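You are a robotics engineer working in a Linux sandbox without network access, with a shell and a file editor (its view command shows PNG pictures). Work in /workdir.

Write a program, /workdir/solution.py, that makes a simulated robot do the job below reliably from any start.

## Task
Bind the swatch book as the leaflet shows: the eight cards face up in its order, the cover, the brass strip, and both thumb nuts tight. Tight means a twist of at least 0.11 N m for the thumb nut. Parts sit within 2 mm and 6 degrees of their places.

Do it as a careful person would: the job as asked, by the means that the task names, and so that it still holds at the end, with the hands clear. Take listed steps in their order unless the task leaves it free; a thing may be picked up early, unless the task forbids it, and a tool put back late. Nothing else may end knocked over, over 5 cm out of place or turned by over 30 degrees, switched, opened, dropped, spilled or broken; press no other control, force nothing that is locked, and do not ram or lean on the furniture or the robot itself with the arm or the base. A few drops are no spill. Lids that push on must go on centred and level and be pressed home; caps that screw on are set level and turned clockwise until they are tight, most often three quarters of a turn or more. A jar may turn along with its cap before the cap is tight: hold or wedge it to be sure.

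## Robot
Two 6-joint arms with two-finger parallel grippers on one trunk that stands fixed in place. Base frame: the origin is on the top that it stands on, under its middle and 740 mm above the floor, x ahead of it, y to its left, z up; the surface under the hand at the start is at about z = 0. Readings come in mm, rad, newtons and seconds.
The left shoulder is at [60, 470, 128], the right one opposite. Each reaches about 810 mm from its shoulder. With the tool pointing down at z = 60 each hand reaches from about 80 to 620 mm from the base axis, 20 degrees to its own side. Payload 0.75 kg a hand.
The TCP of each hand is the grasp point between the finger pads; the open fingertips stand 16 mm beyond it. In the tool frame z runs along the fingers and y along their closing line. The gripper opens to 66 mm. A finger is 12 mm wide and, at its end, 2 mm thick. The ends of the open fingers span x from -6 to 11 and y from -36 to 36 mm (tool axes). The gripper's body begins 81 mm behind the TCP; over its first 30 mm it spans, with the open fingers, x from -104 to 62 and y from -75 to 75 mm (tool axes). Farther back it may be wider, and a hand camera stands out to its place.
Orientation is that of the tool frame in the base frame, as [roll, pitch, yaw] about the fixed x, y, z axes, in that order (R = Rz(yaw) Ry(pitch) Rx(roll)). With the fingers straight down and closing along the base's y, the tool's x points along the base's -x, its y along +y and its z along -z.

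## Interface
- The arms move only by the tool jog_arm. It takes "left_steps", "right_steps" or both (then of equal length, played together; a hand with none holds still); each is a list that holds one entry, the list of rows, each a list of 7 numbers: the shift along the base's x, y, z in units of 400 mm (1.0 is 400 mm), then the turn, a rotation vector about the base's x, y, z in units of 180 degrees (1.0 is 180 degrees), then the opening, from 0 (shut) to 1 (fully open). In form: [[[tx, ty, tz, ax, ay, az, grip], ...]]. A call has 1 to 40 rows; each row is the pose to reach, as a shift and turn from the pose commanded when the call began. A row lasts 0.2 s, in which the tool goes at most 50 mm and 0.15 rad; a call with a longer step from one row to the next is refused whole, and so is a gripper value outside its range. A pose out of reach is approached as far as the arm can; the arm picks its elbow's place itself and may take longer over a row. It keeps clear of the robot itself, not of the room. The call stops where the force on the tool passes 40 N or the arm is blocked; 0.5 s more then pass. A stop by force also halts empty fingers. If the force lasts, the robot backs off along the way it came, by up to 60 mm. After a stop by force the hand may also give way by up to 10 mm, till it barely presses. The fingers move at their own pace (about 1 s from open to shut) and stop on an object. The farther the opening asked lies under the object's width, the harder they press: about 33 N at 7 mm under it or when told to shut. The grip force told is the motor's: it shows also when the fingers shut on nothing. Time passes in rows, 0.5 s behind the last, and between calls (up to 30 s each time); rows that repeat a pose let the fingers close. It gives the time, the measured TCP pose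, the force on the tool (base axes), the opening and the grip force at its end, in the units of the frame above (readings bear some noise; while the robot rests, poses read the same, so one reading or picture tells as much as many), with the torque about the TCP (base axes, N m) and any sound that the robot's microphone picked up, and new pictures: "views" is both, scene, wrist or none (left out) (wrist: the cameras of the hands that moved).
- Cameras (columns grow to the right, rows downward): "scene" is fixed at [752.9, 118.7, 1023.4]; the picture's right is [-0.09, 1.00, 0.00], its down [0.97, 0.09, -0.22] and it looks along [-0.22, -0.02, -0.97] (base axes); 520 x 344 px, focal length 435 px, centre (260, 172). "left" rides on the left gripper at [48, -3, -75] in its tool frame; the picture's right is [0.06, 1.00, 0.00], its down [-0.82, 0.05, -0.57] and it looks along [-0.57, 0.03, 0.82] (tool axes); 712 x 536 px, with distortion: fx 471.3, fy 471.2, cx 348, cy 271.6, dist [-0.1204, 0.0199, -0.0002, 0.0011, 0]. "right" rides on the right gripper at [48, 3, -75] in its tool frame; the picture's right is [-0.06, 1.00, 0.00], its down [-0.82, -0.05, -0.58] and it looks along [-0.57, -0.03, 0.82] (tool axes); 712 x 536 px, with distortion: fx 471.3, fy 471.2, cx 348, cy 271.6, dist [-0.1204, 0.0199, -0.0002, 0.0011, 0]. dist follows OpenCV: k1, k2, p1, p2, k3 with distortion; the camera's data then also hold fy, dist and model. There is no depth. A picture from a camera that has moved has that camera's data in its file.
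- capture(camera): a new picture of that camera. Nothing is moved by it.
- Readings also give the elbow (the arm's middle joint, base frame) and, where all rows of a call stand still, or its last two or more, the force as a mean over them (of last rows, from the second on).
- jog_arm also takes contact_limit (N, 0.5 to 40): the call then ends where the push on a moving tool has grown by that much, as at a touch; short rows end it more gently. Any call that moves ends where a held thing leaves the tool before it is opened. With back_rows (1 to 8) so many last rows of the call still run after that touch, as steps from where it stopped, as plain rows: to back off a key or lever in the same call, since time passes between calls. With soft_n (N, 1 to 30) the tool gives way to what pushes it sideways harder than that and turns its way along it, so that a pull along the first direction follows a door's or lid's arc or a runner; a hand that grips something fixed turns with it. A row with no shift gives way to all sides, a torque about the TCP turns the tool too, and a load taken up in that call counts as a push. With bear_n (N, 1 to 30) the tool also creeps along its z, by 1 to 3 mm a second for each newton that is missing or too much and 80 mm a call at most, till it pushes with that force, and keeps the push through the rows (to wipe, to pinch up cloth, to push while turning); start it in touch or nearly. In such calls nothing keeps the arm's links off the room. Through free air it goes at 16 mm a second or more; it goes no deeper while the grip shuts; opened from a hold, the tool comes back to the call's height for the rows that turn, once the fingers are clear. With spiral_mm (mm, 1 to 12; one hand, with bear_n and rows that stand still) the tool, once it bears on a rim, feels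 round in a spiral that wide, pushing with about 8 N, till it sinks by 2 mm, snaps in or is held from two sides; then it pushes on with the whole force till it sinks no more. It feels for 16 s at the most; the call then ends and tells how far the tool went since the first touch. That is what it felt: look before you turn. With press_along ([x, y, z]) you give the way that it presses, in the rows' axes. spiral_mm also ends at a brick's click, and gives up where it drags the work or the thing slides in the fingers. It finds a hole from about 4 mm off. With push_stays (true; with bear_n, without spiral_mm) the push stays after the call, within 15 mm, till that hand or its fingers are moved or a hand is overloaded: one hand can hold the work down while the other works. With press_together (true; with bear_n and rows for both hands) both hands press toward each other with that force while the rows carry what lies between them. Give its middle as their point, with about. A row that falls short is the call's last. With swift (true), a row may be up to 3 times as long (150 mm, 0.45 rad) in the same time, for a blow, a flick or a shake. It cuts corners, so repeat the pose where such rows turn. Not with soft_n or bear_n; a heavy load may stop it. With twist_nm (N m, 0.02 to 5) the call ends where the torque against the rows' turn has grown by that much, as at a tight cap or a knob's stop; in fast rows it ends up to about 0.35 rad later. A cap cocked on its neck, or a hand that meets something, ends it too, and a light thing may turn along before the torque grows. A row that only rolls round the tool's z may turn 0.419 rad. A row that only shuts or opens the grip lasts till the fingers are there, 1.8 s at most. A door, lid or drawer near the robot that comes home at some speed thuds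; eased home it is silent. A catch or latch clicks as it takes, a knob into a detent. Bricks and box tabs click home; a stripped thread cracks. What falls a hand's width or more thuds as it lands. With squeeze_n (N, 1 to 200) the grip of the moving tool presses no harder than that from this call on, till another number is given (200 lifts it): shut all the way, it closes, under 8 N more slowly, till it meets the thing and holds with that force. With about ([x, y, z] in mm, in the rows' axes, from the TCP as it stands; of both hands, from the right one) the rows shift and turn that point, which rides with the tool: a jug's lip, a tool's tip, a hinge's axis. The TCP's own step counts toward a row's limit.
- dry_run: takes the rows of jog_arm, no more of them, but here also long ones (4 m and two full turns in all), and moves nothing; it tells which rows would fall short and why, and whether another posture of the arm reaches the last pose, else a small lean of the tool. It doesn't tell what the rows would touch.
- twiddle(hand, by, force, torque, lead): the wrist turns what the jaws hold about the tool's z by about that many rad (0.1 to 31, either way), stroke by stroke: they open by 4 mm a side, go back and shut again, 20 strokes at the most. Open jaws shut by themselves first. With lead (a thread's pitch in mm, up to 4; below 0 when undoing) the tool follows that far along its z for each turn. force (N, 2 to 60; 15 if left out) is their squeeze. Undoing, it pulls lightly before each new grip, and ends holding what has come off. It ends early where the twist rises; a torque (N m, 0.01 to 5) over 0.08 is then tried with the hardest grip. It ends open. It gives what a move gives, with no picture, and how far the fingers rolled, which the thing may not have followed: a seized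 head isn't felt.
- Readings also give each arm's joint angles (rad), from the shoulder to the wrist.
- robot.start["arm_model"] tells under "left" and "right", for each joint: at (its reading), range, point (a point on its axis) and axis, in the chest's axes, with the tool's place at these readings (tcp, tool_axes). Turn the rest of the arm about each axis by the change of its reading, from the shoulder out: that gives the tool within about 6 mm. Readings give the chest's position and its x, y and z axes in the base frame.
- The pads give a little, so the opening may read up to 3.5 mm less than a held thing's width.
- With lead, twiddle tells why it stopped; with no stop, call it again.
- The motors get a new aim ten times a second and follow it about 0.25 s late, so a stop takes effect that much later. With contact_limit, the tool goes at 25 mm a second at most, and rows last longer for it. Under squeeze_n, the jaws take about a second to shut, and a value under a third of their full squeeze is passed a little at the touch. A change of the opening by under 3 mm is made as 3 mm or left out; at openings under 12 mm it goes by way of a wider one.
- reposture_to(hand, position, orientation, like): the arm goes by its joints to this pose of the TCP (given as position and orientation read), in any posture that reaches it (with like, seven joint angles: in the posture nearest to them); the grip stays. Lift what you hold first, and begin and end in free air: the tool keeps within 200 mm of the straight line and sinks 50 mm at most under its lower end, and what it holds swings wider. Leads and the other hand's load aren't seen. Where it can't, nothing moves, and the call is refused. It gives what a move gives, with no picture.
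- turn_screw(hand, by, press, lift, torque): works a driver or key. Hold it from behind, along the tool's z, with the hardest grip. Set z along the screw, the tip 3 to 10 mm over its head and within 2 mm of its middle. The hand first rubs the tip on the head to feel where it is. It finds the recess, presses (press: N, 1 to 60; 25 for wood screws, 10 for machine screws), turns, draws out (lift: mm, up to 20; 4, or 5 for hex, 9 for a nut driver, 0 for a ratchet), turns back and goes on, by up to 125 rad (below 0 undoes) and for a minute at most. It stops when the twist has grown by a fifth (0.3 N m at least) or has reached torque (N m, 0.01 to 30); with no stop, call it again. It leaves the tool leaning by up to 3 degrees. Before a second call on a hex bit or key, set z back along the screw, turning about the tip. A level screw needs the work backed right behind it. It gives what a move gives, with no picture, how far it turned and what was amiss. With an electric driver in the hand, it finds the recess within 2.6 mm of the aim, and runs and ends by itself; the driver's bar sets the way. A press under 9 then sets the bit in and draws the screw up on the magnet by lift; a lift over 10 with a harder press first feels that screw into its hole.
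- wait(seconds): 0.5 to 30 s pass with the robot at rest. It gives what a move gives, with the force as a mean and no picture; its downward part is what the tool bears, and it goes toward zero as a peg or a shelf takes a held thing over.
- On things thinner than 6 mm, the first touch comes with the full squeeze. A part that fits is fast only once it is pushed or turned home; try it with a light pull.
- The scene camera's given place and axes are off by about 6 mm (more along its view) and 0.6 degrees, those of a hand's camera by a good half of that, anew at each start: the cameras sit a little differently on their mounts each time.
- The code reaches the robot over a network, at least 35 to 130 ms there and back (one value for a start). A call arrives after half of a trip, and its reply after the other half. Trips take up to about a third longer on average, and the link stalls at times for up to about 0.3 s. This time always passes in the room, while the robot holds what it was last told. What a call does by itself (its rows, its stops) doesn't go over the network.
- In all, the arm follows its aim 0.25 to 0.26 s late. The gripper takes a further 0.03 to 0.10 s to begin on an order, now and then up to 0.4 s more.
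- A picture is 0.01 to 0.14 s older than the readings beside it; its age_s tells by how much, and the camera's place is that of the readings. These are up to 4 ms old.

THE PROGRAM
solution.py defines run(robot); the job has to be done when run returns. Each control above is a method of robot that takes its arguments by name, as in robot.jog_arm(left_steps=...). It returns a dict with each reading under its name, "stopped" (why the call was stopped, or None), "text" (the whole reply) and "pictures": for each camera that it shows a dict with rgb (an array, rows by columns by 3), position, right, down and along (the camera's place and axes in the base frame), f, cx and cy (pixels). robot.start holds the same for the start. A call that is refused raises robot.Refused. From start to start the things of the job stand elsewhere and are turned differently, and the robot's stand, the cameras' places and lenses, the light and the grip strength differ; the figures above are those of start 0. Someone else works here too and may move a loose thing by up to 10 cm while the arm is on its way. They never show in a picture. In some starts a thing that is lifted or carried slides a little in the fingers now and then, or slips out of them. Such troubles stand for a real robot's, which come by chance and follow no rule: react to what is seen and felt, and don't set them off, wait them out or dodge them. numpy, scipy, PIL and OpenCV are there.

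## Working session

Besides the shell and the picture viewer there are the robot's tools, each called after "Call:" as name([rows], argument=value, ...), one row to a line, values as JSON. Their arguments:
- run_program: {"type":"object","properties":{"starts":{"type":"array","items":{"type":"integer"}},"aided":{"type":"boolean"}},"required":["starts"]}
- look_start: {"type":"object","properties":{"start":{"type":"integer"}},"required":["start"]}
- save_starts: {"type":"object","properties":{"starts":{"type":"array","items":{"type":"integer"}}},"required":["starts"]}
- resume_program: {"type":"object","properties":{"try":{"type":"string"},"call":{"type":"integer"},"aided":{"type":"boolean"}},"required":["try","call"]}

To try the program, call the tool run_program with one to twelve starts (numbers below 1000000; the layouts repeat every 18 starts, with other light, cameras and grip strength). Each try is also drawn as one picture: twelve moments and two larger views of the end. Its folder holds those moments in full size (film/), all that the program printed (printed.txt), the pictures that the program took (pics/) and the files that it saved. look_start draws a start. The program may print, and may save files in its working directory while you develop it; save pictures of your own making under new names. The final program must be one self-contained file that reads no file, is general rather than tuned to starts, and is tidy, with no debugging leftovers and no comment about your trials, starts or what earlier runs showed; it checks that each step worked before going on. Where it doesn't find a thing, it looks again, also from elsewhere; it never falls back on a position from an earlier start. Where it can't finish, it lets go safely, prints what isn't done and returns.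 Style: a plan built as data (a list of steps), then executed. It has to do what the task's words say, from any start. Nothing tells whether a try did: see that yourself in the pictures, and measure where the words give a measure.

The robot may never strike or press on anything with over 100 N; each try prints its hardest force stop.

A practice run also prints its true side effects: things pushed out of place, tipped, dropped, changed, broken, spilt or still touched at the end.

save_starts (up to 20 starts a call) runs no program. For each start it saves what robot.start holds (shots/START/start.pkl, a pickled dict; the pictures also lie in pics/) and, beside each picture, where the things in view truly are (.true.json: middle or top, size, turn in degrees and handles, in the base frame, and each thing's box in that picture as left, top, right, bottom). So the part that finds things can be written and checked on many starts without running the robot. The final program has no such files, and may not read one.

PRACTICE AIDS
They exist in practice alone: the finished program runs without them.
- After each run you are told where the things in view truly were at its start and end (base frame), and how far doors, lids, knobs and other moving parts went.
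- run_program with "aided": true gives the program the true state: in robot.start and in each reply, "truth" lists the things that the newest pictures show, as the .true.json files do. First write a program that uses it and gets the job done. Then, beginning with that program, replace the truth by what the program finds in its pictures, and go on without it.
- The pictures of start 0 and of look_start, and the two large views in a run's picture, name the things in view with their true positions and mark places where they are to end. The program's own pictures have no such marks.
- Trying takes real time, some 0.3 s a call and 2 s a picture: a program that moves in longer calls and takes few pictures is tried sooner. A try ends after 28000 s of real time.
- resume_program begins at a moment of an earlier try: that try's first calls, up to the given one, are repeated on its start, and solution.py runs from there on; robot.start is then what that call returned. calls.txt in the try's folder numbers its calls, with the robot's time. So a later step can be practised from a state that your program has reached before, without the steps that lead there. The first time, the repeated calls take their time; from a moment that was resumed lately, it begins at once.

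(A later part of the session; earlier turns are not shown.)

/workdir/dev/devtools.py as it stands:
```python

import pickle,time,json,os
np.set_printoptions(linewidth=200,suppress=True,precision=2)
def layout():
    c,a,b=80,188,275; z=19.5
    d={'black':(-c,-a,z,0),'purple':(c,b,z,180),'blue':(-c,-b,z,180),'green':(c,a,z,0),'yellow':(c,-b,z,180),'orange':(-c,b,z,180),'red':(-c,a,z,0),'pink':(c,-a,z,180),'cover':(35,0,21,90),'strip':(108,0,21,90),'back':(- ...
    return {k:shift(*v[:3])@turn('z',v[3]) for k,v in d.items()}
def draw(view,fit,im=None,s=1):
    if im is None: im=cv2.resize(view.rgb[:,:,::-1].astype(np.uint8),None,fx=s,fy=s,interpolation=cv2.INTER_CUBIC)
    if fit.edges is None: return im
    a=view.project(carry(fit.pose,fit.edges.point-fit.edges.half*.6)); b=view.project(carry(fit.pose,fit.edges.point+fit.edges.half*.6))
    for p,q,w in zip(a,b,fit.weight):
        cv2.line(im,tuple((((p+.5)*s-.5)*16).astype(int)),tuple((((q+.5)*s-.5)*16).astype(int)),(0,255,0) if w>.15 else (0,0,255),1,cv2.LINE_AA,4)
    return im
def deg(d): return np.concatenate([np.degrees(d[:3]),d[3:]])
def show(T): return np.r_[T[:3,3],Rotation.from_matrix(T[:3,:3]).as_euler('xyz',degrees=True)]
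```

View /tmp/m.png

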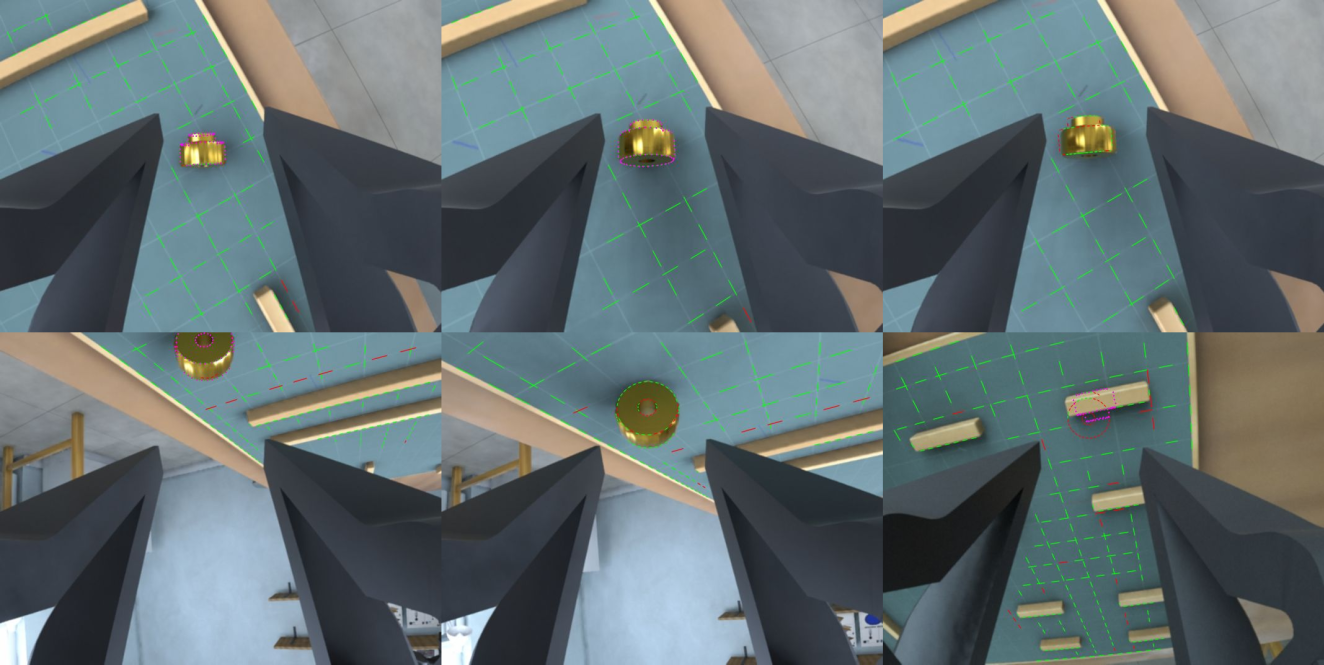

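```bash
cd /workdir/dev; wc -l p[0-9a]_*.py devtools.py log.py drops.py; cat build.sh; cat p1_math.py p2_*.py
```

```text
  126 p1_math.py
  257 p2_vision.py
  210 p3_model.py
   61 p4_kin.py
  254 p5_arm.py
  144 p6_survey.py
  257 p7_bench.py
  193 p8_route.py
  271 p9_skills.py
   81 pa_plan.py
   16 devtools.py
  100 log.py
   26 drops.py
 1996 total
#!/bin/bash
# build.sh [extra.py]: dev build
cd /workdir/dev; cat p[0-9a]_*.py devtools.py log.py $1 > ../solution.py; python3 -m py_compile ../solution.py
import itertools
import math
from dataclasses import dataclass

import cv2
import numpy as np
from numpy.linalg import inv as inverse
from scipy.optimize import linprog
from scipy.spatial.transform import Rotation


# ---------------------------------------------------------------------------
# Rigid transforms (4 x 4, millimetres)
# ---------------------------------------------------------------------------

def frame(rotation=None, origin=(0, 0, 0)):
    pose = np.eye(4)
    if rotation is not None:
        pose[:3, :3] = rotation
    pose[:3, 3] = origin
    return pose


def framed(axes, origin):
    """The pose with these three axes, squared up."""
    return frame(Rotation.from_matrix(np.array(axes, float).T).as_matrix(), origin)


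def shift(x=0.0, y=0.0, z=0.0):
    return frame(origin=(x, y, z))


def turn(axis, degrees):
    return frame(Rotation.from_euler(axis, degrees, degrees=True).as_matrix())


def twist(step):
    """The pose made of a rotation vector and a shift."""
    return frame(Rotation.from_rotvec(step[:3]).as_matrix(), step[3:])


def untwist(pose):
    return np.concatenate([Rotation.from_matrix(pose[:3, :3]).as_rotvec(), pose[:3, 3]])


def carry(pose, points):
    return np.asarray(points, float) @ pose[:3, :3].T + pose[:3, 3]


def gap(pose, goal):
    """Turn and shift from pose to goal, in the axes that both are given in."""
    spin = Rotation.from_matrix(goal[:3, :3] @ pose[:3, :3].T).as_rotvec()
    return np.concatenate([spin, goal[:3, 3] - pose[:3, 3]])


def displaced(pose, step):
    return frame(Rotation.from_rotvec(step[:3]).as_matrix() @ pose[:3, :3], pose[:3, 3] + step[3:])


def heading(pose):
    return math.degrees(math.atan2(pose[1, 0], pose[0, 0]))


def tilt(pose):
    """Degrees by which the z axis is off the vertical, be it up or down."""
    return math.degrees(math.acos(min(abs(pose[2, 2]), 1.0)))


def toppled(pose):
    """Degrees by which the z axis is off straight up."""
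    return tilt(pose) if pose[2, 2] > 0 else 180 - tilt(pose)


def alike(pose, other, degrees, millimetres):
    apart = gap(pose, other)
    return norm(apart[:3]) < math.radians(degrees) and norm(apart[3:]) < millimetres


def raised(pose, by):
    return shift(z=by) @ pose


def spread(degrees, millimetres):
    """Standard deviations of a pose: three angles, then three lengths."""
    return np.concatenate([np.radians(np.broadcast_to(degrees, 3)), np.broadcast_to(millimetres, 3)])


def ramp(value, low, high):
    return np.clip((value - low) / (high - low), 0.0, 1.0)


def norm(vector):
    return float(np.linalg.norm(vector))


def grid(half_x, half_y, step, z=0.0):
    """Points of a level plane, rows along x and columns along y, symmetric about the origin."""
    x, y = np.meshgrid(*(step * np.arange(-(half // step), half // step + 1) for half in (half_x, half_y)), indexing="ij")
    return np.stack([x, y, np.full(x.shape, z)], -1).astype(float)


def within(points, half, margin=0.0):
    return np.all(np.abs(points[..., :2]) < np.add(half[:2], margin), -1)


def covered(points, boxes, margin):
    return np.any([within(carry(inverse(pose), points), half, margin) for pose, half in boxes], 0)


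def heights(points, boxes):
    """How high the tops of the boxes reach at the places of these points."""
    tops = np.zeros(len(points))
    for pose, half in boxes:
        top = pose @ shift(z=half[2])
        z = top[2, 3] - (points[:, :2] - top[:2, 3]) @ top[:2, 2] / max(top[2, 2], 0.3)
        over = within(carry(inverse(top), np.column_stack([points[:, :2], z])), half)
        tops = np.where(over, np.maximum(tops, z), tops)
    return tops


def least_gap(balls, boxes):
    """The room between balls (x, y, z, radius) and boxes (pose of the middle, half sizes); below 0 they overlap."""
    backs, halves = inverse(np.array([pose for pose, _ in boxes])), np.array([half for _, half in boxes])
    beyond = np.abs(balls[:, :3] @ backs[:, :3, :3].transpose(0, 2, 1) + backs[:, None, :3, 3]) - halves[:, None]
    distance = np.linalg.norm(beyond.clip(min=0), axis=2) + beyond.max(2).clip(max=0)
    return float(np.min(distance - balls[:, 3]))


# ---------------------------------------------------------------------------
# Pictures, and fitting edge models to them
# ---------------------------------------------------------------------------

class View:
    """One picture with its lens and its camera's pose."""

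    def __init__(self, picture):
        self.rgb = cv2.GaussianBlur(np.asarray(picture["rgb"], np.float32), (0, 0), 0.6)
        self.size = np.array(self.rgb.shape[1::-1])
        self.focal = np.array([picture["f"], picture.get("fy", picture["f"])], float)
        self.centre = np.array([picture["cx"], picture["cy"]], float) - 0.5
        self.distortion = np.asarray(picture.get("dist", np.zeros(5)), float)
        self.pose = framed([picture["right"], picture["down"], picture["along"]], picture["position"])
        self.blocked = np.zeros(self.rgb.shape[:2], np.uint8)

    def project(self, points):
        """Pixels of points given in the camera's frame."""
        depth = np.maximum(points[..., 2], 1.0)
        x, y = np.clip(points[..., 0] / depth, -3, 3), np.clip(points[..., 1] / depth, -3, 3)
        k1, k2, p1, p2, k3 = self.distortion
        r2 = x * x + y * y
        radial = 1 + r2 * (k1 + r2 * (k2 + r2 * k3))
        u = x * radial + 2 * p1 * x * y + p2 * (r2 + 2 * x * x)
        v = y * radial + p1 * (r2 + 2 * y * y) + 2 * p2 * x * y
        return np.stack([u, v], -1) * self.focal + self.centre

    def pixels(self, points):
        """Pixels of points given in the frame that the camera's pose is given in."""
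        return self.project(carry(inverse(self.pose), points))

    def colours(self, pixels):
        flat = pixels.reshape(len(pixels), -1, 2).astype(np.float32)
        found = cv2.remap(self.rgb, flat[..., 0], flat[..., 1], cv2.INTER_LINEAR, borderMode=cv2.BORDER_REPLICATE)
        return found.reshape(*pixels.shape[:-1], 3)

    def shows(self, pixels, border=5):
        inside = np.all((pixels >= border) & (pixels <= self.size - 1 - border), -1)
        index = np.clip(np.rint(pixels), 0, self.size - 1).astype(int)
        return inside & (self.blocked[index[..., 1], index[..., 0]] == 0)


@dataclass
class Edges:
    """Short pieces of edge: where they are, and what colour step is expected across them."""
    point: np.ndarray
    half: np.ndarray        # half of the piece, along the edge
    out: np.ndarray         # across the edge, from the inner colour to the outer
    contrast: np.ndarray    # log of inner over outer colour
    kind: np.ndarray
    depth: np.ndarray       # height of the side face under the edge

    def __add__(self, other):
        return Edges(*(np.concatenate(pair) for pair in zip(vars(self).values(), vars(other).values())))

    def __getitem__(self, chosen):
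        return Edges(*(field[chosen] for field in vars(self).values()))

    def __len__(self):
        return len(self.point)

    def at(self, pose):
        axes = pose[:3, :3].T
        return Edges(carry(pose, self.point), self.half @ axes, self.out @ axes, self.contrast, self.kind, self.depth)


# A step between known colours; a rim that shows against anything; a thin bright line;
# the rim of a block, of use only where its side is hidden; the rim of a hole.
STEP, RIM, LINE, BLOCK, HOLE = range(5)


def contrast_of(inner, outer):
    return np.log(np.asarray(inner, float) + 10) - np.log(np.asarray(outer, float) + 10)


def path(corners, contrast=(0, 0, 0), kind=STEP, depth=0.0, piece=6.0, margin=1.0, up=(0, 0, 1)):
    """Edges along a polyline that has the inner colour on its left, seen from above."""
    corners = np.asarray(corners, float)
    points, halves, outs = [], [], []
    for start, end in zip(corners, corners[1:]):
        length = norm(end - start)
        along = (end - start) / length
        count = max(1, round((length - 2 * margin) / piece))
        size = (length - 2 * margin) / count
        points += [start + along * (margin + size * (i + 0.5)) for i in range(count)]
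        halves += [along * size * 0.45] * count
        outs += [np.cross(along, up)] * count
    count = len(points)
    return Edges(np.array(points), np.array(halves), np.array(outs), np.tile(np.asarray(contrast, float), (count, 1)),
                 np.full(count, kind), np.full(count, float(depth)))


def rectangle(xs, ys, z, contrast, **style):
    (x0, x1), (y0, y1) = sorted(xs), sorted(ys)
    return path([(x0, y0, z), (x1, y0, z), (x1, y1, z), (x0, y1, z), (x0, y0, z)], contrast, **style)


def circle(x, y, z, radius, contrast, count=12, **style):
    angles = np.linspace(0, 2 * math.pi, count + 1)
    reach = radius / math.cos(math.pi / count) ** 0.67
    corners = np.column_stack([x + reach * np.cos(angles), y + reach * np.sin(angles), np.full(count + 1, z)])
    return path(corners, contrast, piece=99.0, margin=0.0, **style)


def behind_boxes(points, eye, boxes):
    """Which points are hidden from the eye by boxes, each given as (pose of its middle, half sizes)."""
    hidden = np.zeros(len(points), bool)
    for pose, half in boxes:
        back = inverse(pose)
        start = carry(back, eye)
        ray = carry(back, points) - start
        ray[np.abs(ray) < 1e-9] = 1e-9
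        first, second = (-np.asarray(half) - start) / ray, (np.asarray(half) - start) / ray
        enter, leave = np.minimum(first, second).max(1), np.maximum(first, second).min(1)
        hidden |= (enter < leave) & (leave > 0) & ((1 - enter) * np.linalg.norm(ray, axis=1) > 1.5)
    return hidden


def visible_edges(view, edges, pose, boxes):
    """The pieces that the camera sees when the model has this pose in the camera's frame."""
    eye = inverse(pose)[:3, 3]
    facing = np.sum(edges.out * (eye - edges.point), 1) > 0
    edges = edges[~(facing & (edges.kind == BLOCK)) & ~(~facing & (edges.kind == HOLE))]
    facing = np.sum(edges.out * (eye - edges.point), 1) > 0
    edges.point = edges.point - np.outer(edges.depth * facing, (0, 0, 1))
    sight = edges.point - eye
    plane = np.cross(sight, edges.half)
    across = np.abs(np.sum(plane * edges.out, 1)) / np.linalg.norm(plane, axis=1) / np.linalg.norm(sight, axis=1)
    seen = (edges.kind != LINE) | (across * view.focal[0] > 1.2)
    for end in (edges.point - edges.half, edges.point + edges.half):
        local = carry(pose, end)
        seen &= (local[:, 2] > 15) & view.shows(view.project(local))
        seen &= ~behind_boxes(end, eye, boxes)
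    return edges[seen]


def edge_evidence(view, edges, pose, reach):
    """Searches across each piece. Gives its pixel, its normal, and per pixel of offset a score and a fine offset."""
    pixel = view.project(carry(pose, edges.point))
    along = view.project(carry(pose, edges.point + edges.half)) - pixel
    normal = np.column_stack([along[:, 1], -along[:, 0]])
    normal /= np.maximum(np.linalg.norm(normal, axis=1, keepdims=True), 1e-9)
    outward = view.project(carry(pose, edges.point + edges.out)) - pixel
    normal *= np.where(np.sum(normal * outward, 1) < 0, -1, 1)[:, None]

    pad = 6
    offsets = np.arange(-reach - pad, reach + pad + 1)
    across = pixel[:, None] + offsets[None, :, None] * normal[:, None]
    profile = view.colours(across[:, :, None] + np.linspace(-1, 1, 7)[:, None] * along[:, None, None]).mean(2)

    def near(by):
        return profile[:, pad - 1 + by:profile.shape[1] - pad + 1 + by]

    inner, outer = (near(-2) + near(-3)) / 2, (near(2) + near(3)) / 2
    step = np.log(inner + 10) - np.log(outer + 10)
    step -= 0.4 * step.mean(2, keepdims=True)
    wanted = edges.contrast - 0.4 * edges.contrast.mean(1, keepdims=True)
    size, wanted_size = np.linalg.norm(step, axis=2), np.linalg.norm(wanted, axis=1)[:, None]
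    likeness = np.sum(step * wanted[:, None], 2) / np.maximum(size * wanted_size, 1e-6)
    score = ramp(likeness, 0.45, 0.8) * ramp(size, 0.05, np.clip(0.3 * wanted_size, 0.12, 0.3))
    score = np.where((edges.kind == RIM)[:, None], np.maximum(score, 0.5 * ramp(size, 0.08, 0.3)), score)
    strength = np.linalg.norm(near(-1) - near(1), axis=2)

    lines = edges.kind == LINE
    if lines.any():
        left, right = (near(-4) + near(-5))[lines] / 2, (near(4) + near(5))[lines] / 2
        level = (left + right).mean(2) / 2 + 10
        ridge = ((near(-1) + 2 * near(0) + near(1))[lines].mean(2) / 4 + 10) / level - 1
        even = np.abs(left - right).max(2) / level
        teal = np.log((left + right)[..., 1] + 20) - np.log((left + right)[..., 0] + 20)
        score[lines] = (0.6 * ramp(ridge - even / 3, 0.008, 0.028) * ramp(ridge, 0.25, 0.15)
                        * ramp(even, 0.16, 0.08) * ramp(teal, 0.05, 0.11))
        strength[lines] = ridge

    before, middle, after = strength[:, :-2], strength[:, 1:-1], strength[:, 2:]
    peak = (middle > before) & (middle >= after)
    fine = np.clip(0.5 * (before - after) / np.minimum(before - 2 * middle + after, -1e-9), -0.5, 0.5)
    score = score[:, 1:-1] * peak * view.shows(across[:, pad:-pad], 3)
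    return pixel, normal, score, offsets[pad:-pad] + fine


def sensitivity(view, points, normal, pose, pivot):
    """Pixels that each piece moves across itself per unit of turn and shift in the pivot's frame."""
    local = carry(inverse(pivot) @ pose, points)
    base = view.project(carry(pivot, local))
    units = [1e-4] * 3 + [1e-2] * 3
    moved = [view.project(carry(pivot @ twist(np.eye(6)[i] * units[i]), local)) for i in range(6)]
    return np.column_stack([np.sum((moved[i] - base) * normal, 1) / units[i] for i in range(6)])


def best_step(score, slopes, sigma, reach, offset):
    """The small motion that lays most pieces on edges: a random search that narrows."""
    chance = np.random.default_rng(1)
    rows = np.arange(len(score))[None] * (score.shape[1] + 2)
    pixels = np.sqrt(np.mean((slopes * sigma) ** 2, 0))
    blur = max(2.0, reach / 9)
    steps = chance.normal(size=(4000, 6)) * sigma * chance.uniform(0.2, 1.3, (4000, 1))
    while True:
        kernel = np.exp(-0.5 * (np.arange(-round(2.5 * blur), round(2.5 * blur) + 1) / blur) ** 2)
        wide = cv2.filter2D(score.astype(np.float32), -1, kernel[None].astype(np.float32), borderType=cv2.BORDER_CONSTANT)
        wide = np.minimum(wide, score.max(1, keepdims=True))
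        wide = np.pad(wide - wide.mean(1, keepdims=True), ((0, 0), (1, 1))).astype(np.float32).ravel()
        index = np.clip(np.rint(steps @ slopes.T) + reach + 1, 0, 2 * reach + 2).astype(np.int32)
        merit = wide[index + rows].sum(1) - 0.3 * np.sum(((steps + offset) / sigma) ** 2, 1)
        best = steps[np.argsort(-merit)[:60]]
        if blur < 1.6:
            return best[0]
        scatter = np.minimum(0.5 * sigma, 0.7 * blur / np.maximum(pixels, 1e-9) * sigma)
        information = slopes.T @ slopes / len(slopes) / (0.6 * blur) ** 2 + np.diag(1 / (0.4 * sigma) ** 2)
        loose = chance.normal(size=(720, 6)) @ inverse(np.linalg.cholesky(information))
        tight = chance.normal(size=(720, 6)) * scatter
        steps = np.concatenate([best, np.tile(best, (12, 1)) + loose, np.tile(best, (12, 1)) + tight])
        blur *= 0.75


@dataclass
class Fit:
    pose: np.ndarray        # of the model, in the camera's frame
    covariance: np.ndarray  # of turn and shift in the pivot's frame
    found: float            # pieces that lie on an edge
    share: float            # their share of the pieces in view
    merit: float = -math.inf    # for comparing fits: clear edges count for it, missing ones against it
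    edges: Edges = None
    weight: np.ndarray = None

    @property
    def good(self):
        return self.share > 0.65 and self.found >= 14


def fit_edges(view, edges, guess, pivot, sigma, boxes=(), reach=40):
    """Lays a model on the picture. The guess is off by about sigma, in the pivot's frame (both in the camera's)."""
    pose, covariance = guess, np.diag(sigma ** 2)
    searches = [size for size in (reach, reach // 2) if size > 8]
    for size in searches + [6, 4, 3, 3]:
        seen = visible_edges(view, edges, pose, boxes)
        if len(seen) < 6:
            return Fit(guess, np.diag(sigma ** 2), 0.0, 0.0)
        _, normal, score, offsets = edge_evidence(view, seen, pose, size)
        slopes = sensitivity(view, seen.point, normal, pose, pivot)
        moved = untwist(inverse(pivot) @ pose @ inverse(guess) @ pivot)
        if size in searches:
            step = best_step(score, slopes, sigma, size, moved)
        else:
            choice = np.argmax(score * np.exp(-0.5 * (offsets / (0.6 * size)) ** 2), 1)
            rows = np.arange(len(seen))
            miss, trust = offsets[rows, choice], score[rows, choice]
            step = np.zeros(6)
            for limit in (1.2 * size, 0.8 * size, 0.6 * size):
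                weight = trust * np.clip(1 - ((miss - slopes @ step) / limit) ** 2, 0, 1) ** 2
                covariance = inverse((slopes.T * weight) @ slopes + np.diag(1 / sigma ** 2))
                step = covariance @ ((slopes.T * weight) @ miss - moved / sigma ** 2)
        pose = pivot @ twist(step) @ inverse(pivot) @ pose
    found = float(np.sum(weight > 0.15))
    return Fit(pose, covariance, found, found / len(seen), weight.sum() - 0.3 * len(seen), seen, weight)
```

```bash
cd /workdir/dev; cat p3_*.py p4_*.py
```

```text
# ---------------------------------------------------------------------------
# The kit. The board's frame lies on the table under its middle, x across it
# from the jig to the rails. A part's frame lies in the middle of its upper
# face; on a plate x runs along it and y toward its holes.
# ---------------------------------------------------------------------------

MAT, WOOD, TABLE, WHITE, DARK = (79, 99, 104), (180, 152, 115), (143, 116, 93), (240, 242, 248), (25, 30, 32)
BROWN, BRASS, SHINY_BRASS = (116, 94, 83), (139, 117, 47), (190, 160, 65)
RUBBER, DULL = (45, 47, 55), (75, 80, 60)
CARD_COLOURS = {"black": (56, 63, 73), "purple": (118, 79, 207), "blue": (68, 106, 242), "green": (55, 164, 100),
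                "yellow": (252, 233, 70), "orange": (249, 153, 72), "red": (214, 72, 76), "pink": (250, 153, 214)}
LEAFLET_ORDER = ["black", "purple", "blue", "green", "yellow", "orange", "red", "pink", "cover", "strip"]

MAT_HALF, MAT_Z, REST_Z = (150.86, 315.9), 9.4, 17.0
BOARD_HALF = (155.0, 320.0)
JIG = shift(-75, 0, REST_Z) @ turn("z", 90)
CARD_RESTS = [shift(x, side * y, REST_Z) for x in (-80, 80) for side in (-1, 1) for y in (188, 275)]
HOLE_X, HOLE_Y, POST_HEIGHT, THREAD_START, PITCH = 40.0, 18.0, 38.4, 32.6, 0.8
NUT_SIZE, NUT_MIDDLE = (20.0, 20.0, 13.0), shift(z=-4.5)
NUT_DRUMS = [(9.85, 0.0, -9.0), (6.0, -9.0, -13.0)]     # head and collar: radius, top, bottom
LEAFLET_SIZE, LEAFLET_SLOPE = (297.0, 420.0), 63.2
LABEL, SWATCH, TITLE = ((-58.2, 58.2), (-21.2, 5.2)), ((22.2, 53.3), (-16.9, 0.75)), ((-40.2, 40.2), (-20.2, 2.1))


def board_model():
    """The edges that are fixed to the board, and the boxes that stand on it."""
    wood = contrast_of(WOOD, MAT)
    edges = rectangle((-MAT_HALF[0], MAT_HALF[0]), (-MAT_HALF[1], MAT_HALF[1]), MAT_Z - 0.3, -wood, piece=10.0)
    for x in np.arange(-138.78, 148, 20):
        edges += path([(x, -312, MAT_Z), (x, 312, MAT_Z)], kind=LINE, piece=12.0)
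    for y in np.arange(-303.84, 313, 20):
        edges += path([(-147, y, MAT_Z), (147, y, MAT_Z)], kind=LINE, piece=12.0)
    boxes = []
    for side in (-1, 1):
        for end in (-1, 1):
            corner = [(29.5, 45.1), (38.9, 45.1), (38.9, 77.0), (8.2, 77.0), (8.2, 67.5)]
            corner = [(JIG[0, 3] + side * x, end * y, 14.8) for x, y in corner][::side * end]
            edges += path(corner, wood, kind=BLOCK, piece=4.0, margin=1.5)
            boxes.append((shift(JIG[0, 3] + side * 34, end * 61, 12), (5, 16, 3)))
            boxes.append((shift(JIG[0, 3] + side * 23.5, end * 72, 12), (15.5, 5, 3)))
        edges += rectangle((3.5, 124.7), (side * 21.1, side * 28.9), REST_Z, wood, kind=BLOCK, piece=5.0, margin=1.5)
        boxes.append((shift(64, side * 25, 13), (61, 4, 4)))
        for rest in CARD_RESTS:
            edges += rectangle((side * 26, side * 34), (-20, 20), 0, wood, kind=BLOCK, piece=5.0, margin=1.5).at(rest)
            boxes.append((rest @ shift(side * 30, 0, -4), (4, 20, 4)))
    return edges, boxes


def post_edges(eye, above):
    """The outlines of the back's two posts from a height upward, as they look from a point of the back's frame."""
    pieces = []
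    for x in (-HOLE_X, HOLE_X):
        sight = np.array([x, HOLE_Y, POST_HEIGHT]) - eye
        away, slant = math.atan2(sight[1], sight[0]), norm(sight[:2]) / abs(sight[2])
        for side in (-1, 1):
            out = np.array([math.cos(away + side * math.pi / 2), math.sin(away + side * math.pi / 2), 0])
            for z in np.arange(POST_HEIGHT - 4, above + 1, -max(2.0, 1 / max(slant, 0.01))):
                pieces.append(((x, HOLE_Y, z) + out * (2.5 if z > POST_HEIGHT - 11.5 else 2.2), (0, 0, 0.9), out))
        for angle in np.radians(np.arange(-80, 81, 20)):
            out = np.array([math.cos(away + angle), math.sin(away + angle), 0])
            radius, z = (1.3, POST_HEIGHT) if 3 * slant * math.cos(angle) > 1.2 else (2.5, POST_HEIGHT - 3)
            pieces.append(((x, HOLE_Y, z) + out * radius, np.cross((0, 0, 0.3), out), out))
    count = len(pieces)
    return Edges(*map(np.array, zip(*pieces)), np.tile(contrast_of(BRASS, MAT), (count, 1)), np.full(count, RIM), np.zeros(count))


@dataclass(eq=False)
class Part:
    name: str
    size: tuple
    colour: tuple
    edges: Edges
    pose: np.ndarray = None     # on the board, where it was last seen
    seat: np.ndarray = None     # on the back, once it has been put there
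    misses: int = 0             # grips that did not get it, since it was last moved
    tight: bool = False

    @property
    def is_nut(self):
        return self.size == NUT_SIZE

    def box(self, pose=None):
        pose = self.pose if pose is None else pose
        if self.is_nut and toppled(pose) > 10:
            return shift(*(pose @ NUT_MIDDLE)[:3, 3]), np.full(3, 10.0)
        return pose @ shift(z=-self.size[2] / 2), np.array(self.size) / 2

    def underside(self, step=15.0):
        """The points on which it may come to rest."""
        if self.is_nut:
            return np.array([(radius * math.cos(angle), radius * math.sin(angle), z) for radius, *ends in NUT_DRUMS
                             for z in ends for angle in np.arange(12) * math.pi / 6])
        sides = [np.linspace(1.5 - size / 2, size / 2 - 1.5, 1 + math.ceil(size / step)) for size in self.size[:2]]
        return np.array(list(itertools.product(*sides, [-self.size[2]])))

    def resting(self, place, boxes):
        """The pose in which it lies lowest on the boxes, face up, at about this place."""
        level = shift(*place[:2, 3])
        if self.is_nut:
            return raised(level, heights(carry(level, grid(4, 4, 4).reshape(-1, 3)), boxes).max() + self.size[2])
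        level, points = level @ turn("z", heading(place)), self.underside(4.0)
        plane = linprog((0, 0, 1), -np.column_stack([points[:, :2], np.ones(len(points))]),
                        -heights(carry(level, points), boxes), bounds=[(-1, 1), (-1, 1), (None, None)]).x
        pitch, roll = np.degrees(np.arctan(plane[:2]))
        return raised(level, plane[2]) @ turn("x", roll) @ turn("y", -pitch) @ shift(z=self.size[2])

    def tipped(self, ground, toward, by):
        """The pose of a nut that rests on a point of the ground, tipped toward a heading by so many degrees."""
        way = turn("z", toward) @ turn("y", by) @ inverse(NUT_MIDDLE)
        return shift(*ground) @ raised(way, -carry(way, self.underside())[:, 2].min())


def plate(name):
    colour = CARD_COLOURS.get(name, BRASS if name == "strip" else BROWN)
    size = {"back": (134, 58, 8.0), "cover": (130, 54, 4.0), "strip": (130, 16, 4.0)}.get(name, (130, 54, 2.4))
    edges = rectangle((-size[0] / 2, size[0] / 2), (-size[1] / 2, size[1] / 2), 0, contrast_of(colour, MAT),
                      kind=RIM, depth=size[2], piece=5.0)
    printed = contrast_of(WHITE, colour)
    if name == "cover":
        edges += rectangle(*TITLE, 0, printed, piece=4.0)
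    if name in CARD_COLOURS:
        edges += rectangle(*LABEL, 0, printed, piece=4.0) + rectangle(*SWATCH, 0, -printed, piece=4.0, margin=3.0)
    if name not in ("black", "back"):
        for x in (-HOLE_X, HOLE_X):
            edges += circle(x, 0 if name == "strip" else HOLE_Y, 0, 3.2, contrast_of(DARK, colour), kind=HOLE)
    return Part(name, size, colour, edges)


def nut_hole(kind):
    return circle(0, 0, 0, 2.85, contrast_of((40, 30, 15), BRASS), count=16, kind=kind)


def nut_rim(z, radius, count=32):
    return circle(0, 0, z, radius, contrast_of(SHINY_BRASS, DULL), count=count, kind=RIM)


def thumb_nut(name):
    return Part(name, NUT_SIZE, BRASS, nut_rim(0, 9.27) + nut_hole(RIM))


def nut_outline(eye):
    """All edges of a nut that are seen from a point of its own frame."""
    sight = eye / norm(eye)
    edges = nut_rim(0, 9.27) + nut_rim(-9, 9.4) + nut_rim(-13, 5.7, 20)
    if abs(sight[2]) > 0.25:
        edges += nut_hole(STEP).at(shift(z=-NUT_SIZE[2] * (sight[2] < 0)))
    if abs(sight[2]) < 0.9:
        for side, (radius, *ends) in itertools.product((-1, 1), NUT_DRUMS):
            out = np.cross(sight, (0, 0, side)) / norm(sight[:2])
            edges += path([out * radius + (0, 0, z) for z in ends], contrast_of(SHINY_BRASS, DULL), kind=RIM, piece=2.0,
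                          up=np.cross(out, (0, 0, -1)))
    rays = edges.point[:, None] + np.arange(0.5, 20, 0.5)[:, None] * sight
    radii, z = np.linalg.norm(rays[..., :2], axis=-1), rays[..., 2]
    return edges[~np.any([(radii < radius - 0.3) & (z < top) & (z > bottom) for radius, top, bottom in NUT_DRUMS], (0, 2))]


# ---------------------------------------------------------------------------
# The hand, in the tool's frame
# ---------------------------------------------------------------------------

FULL_OPENING = 66.0
TIP_CORNERS = np.array([(7.2, 0, 16.25), (-1.9, 0, 16.25)])
MOUNTS = {"left": twist(np.r_[np.radians([-28.072, -26.445, 83.608]), 47.986, -2.845, -74.185]),
          "right": twist(np.r_[np.radians([-26.834, -28.531, 90.198]), 48.028, 2.871, -74.510])}


def on_finger(points, side, width):
    """Points given outward from a pad, on the finger of that side."""
    return (np.asarray(points, float) + (0, width / 2, 0)) * (1, side, 1)


def finger_edges(width):
    lines = [(TIP_CORNERS, (0.12, 0.88), 6, (0, -1, 0)),
             ([TIP_CORNERS[1], (-20.17, 5.09, -33.6)], (0.03, 1.05), 24, (0, -1, 0)),
             ([(8.07, 1.81, 16.25), (15.95, 19.52, -23.6)], (0.03, 0.8), 16, (1, 0, 0))]
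    pieces = []
    for side in (-1, 1):
        for ends, (first, last), count, out in lines:
            start, end = on_finger(ends, side, width)
            places = np.linspace(first, last, 2 * count + 1)[1::2]
            rows = [(end - start) * (last - first) / count * 0.45, np.multiply(out, (1, side, 1)),
                    contrast_of(RUBBER, (100, 110, 115))]
            pieces.append(Edges(start + np.outer(places, end - start), *(np.tile(row, (count, 1)) for row in rows),
                                np.full(count, RIM), np.zeros(count)))
    return sum(pieces[1:], pieces[0])


def finger_mask(view, mount, width):
    hull = [(8, 0, 16.5), (-2, 0, 16.5), (-22, 5, -36), (-22, 40, -50), (16, 19.5, -23.6), (20, 60, -40), (8.5, 2, 16.5)]
    mask = np.zeros_like(view.blocked)
    for side in (-1, 1):
        pixels = view.project(carry(inverse(mount), on_finger(hull, side, width)))
        cv2.fillConvexPoly(mask, cv2.convexHull(pixels.astype(np.int32)), 1)
    return cv2.dilate(mask, np.ones((7, 7), np.uint8))


def hand_balls(*widths):
    """Balls that cover the hand with its fingers at these openings."""
    finger = np.array([(x, y, 16.25 - 50 * up, 0.5 + 5 * up) for up in (0, 0.1, 0.25, 0.5, 0.8, 1.1, 1.5)
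                       for x in np.linspace(-1.9 - 18 * up, 7.2 + 10 * up, 3) for y in (5 * up, 1.8 + 22 * up)])
    fingers = [np.column_stack([on_finger(finger[:, :3], side, width), finger[:, 3]]) for side in (-1, 1) for width in widths]
    rail = [(x, y, -86, 20) for x in (-12, 12) for y in np.linspace(-60, 60, 7)]
    block = [(x, y, z, 27) for x, z in ((-95, -112), (-75, -122)) for y in (-12, 12)]
    return np.vstack(fingers + rail + block + [(52, 0, -83, 18), (35, 0, -85, 12), (-12, 0, -115, 38), (-10, 0, -155, 42)])


def balls_at(pose, balls):
    return np.column_stack([carry(pose, balls[:, :3]), balls[:, 3]])


# ---------------------------------------------------------------------------
# Arms
# ---------------------------------------------------------------------------

JOINTS = [0, 1, 3, 4, 5, 6]
DOWN = turn("y", 180)


class Chain:
    """The kinematics of one arm, in the base frame."""

    def __init__(self, model, chest):
        self.home = np.array(model["at"], float)[JOINTS]
        self.limits = np.array(model["range"], float)[JOINTS]
        self.points = carry(chest, np.array(model["point"], float)[JOINTS])
        axes = np.array(model["axis"], float)[JOINTS] @ chest[:3, :3].T
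        self.axes = axes / np.linalg.norm(axes, axis=1, keepdims=True)
        self.tool = chest @ framed(model["tool_axes"], model["tcp"])
        self.wrist = carry(inverse(self.tool), self.points[4])
        self.length = norm(self.points[2] - self.points[1]) + norm(self.points[4] - self.points[2])

    def links(self, joints):
        """The tool's pose, and each joint's axis and point."""
        pose, axes, points = np.eye(4), [], []
        spins = Rotation.from_rotvec(self.axes * (joints - self.home)[:, None]).as_matrix()
        for axis, point, spin in zip(self.axes, self.points, spins):
            axes.append(pose[:3, :3] @ axis)
            points.append(carry(pose, point))
            pose = pose @ frame(spin, point - spin @ point)
        return pose @ self.tool, np.array(axes), np.array(points)

    def forward(self, joints):
        return self.links(joints)[0]

    def jacobian(self, joints):
        pose, axes, points = self.links(joints)
        return pose, np.vstack([axes.T, np.cross(axes, pose[:3, 3] - points).T])

    def rough(self, goal):
        """A posture with the elbow up and the hand down that faces the goal."""
        joints = np.array([0.0, 0.3, 1.0, 0.0, 1.7, 0.0])
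        _, axes, points = self.links(joints)
        now, wanted = points[4] - points[1], carry(goal, (0, 0, -200)) - points[1]
        joints[0] = np.angle(complex(*wanted[:2]) / complex(*now[:2])) * np.sign(axes[0][2])
        pose, axes, _ = self.links(joints)
        joints[5] = np.angle(complex(*goal[:2, 1]) / complex(*pose[:2, 1])) * np.sign(axes[5][2])
        return joints

    def solve(self, goal, near):
        """Joint angles for a pose, starting from the given ones; None where it is out of reach."""
        joints, scale = np.array(near, float), np.array([200.0] * 3 + [1.0] * 3)
        for _ in range(60):
            pose, jacobian = self.jacobian(joints)
            miss, jacobian = gap(pose, goal) * scale, jacobian * scale[:, None]
            if norm(miss) < 0.005:
                return joints
            step = np.linalg.solve(jacobian.T @ jacobian + np.eye(6) * min(norm(miss), 20.0) ** 2, jacobian.T @ miss)
            joints = np.clip(joints + step * min(1.0, 0.4 / max(norm(step), 1e-9)), *self.limits.T)
        return None
```

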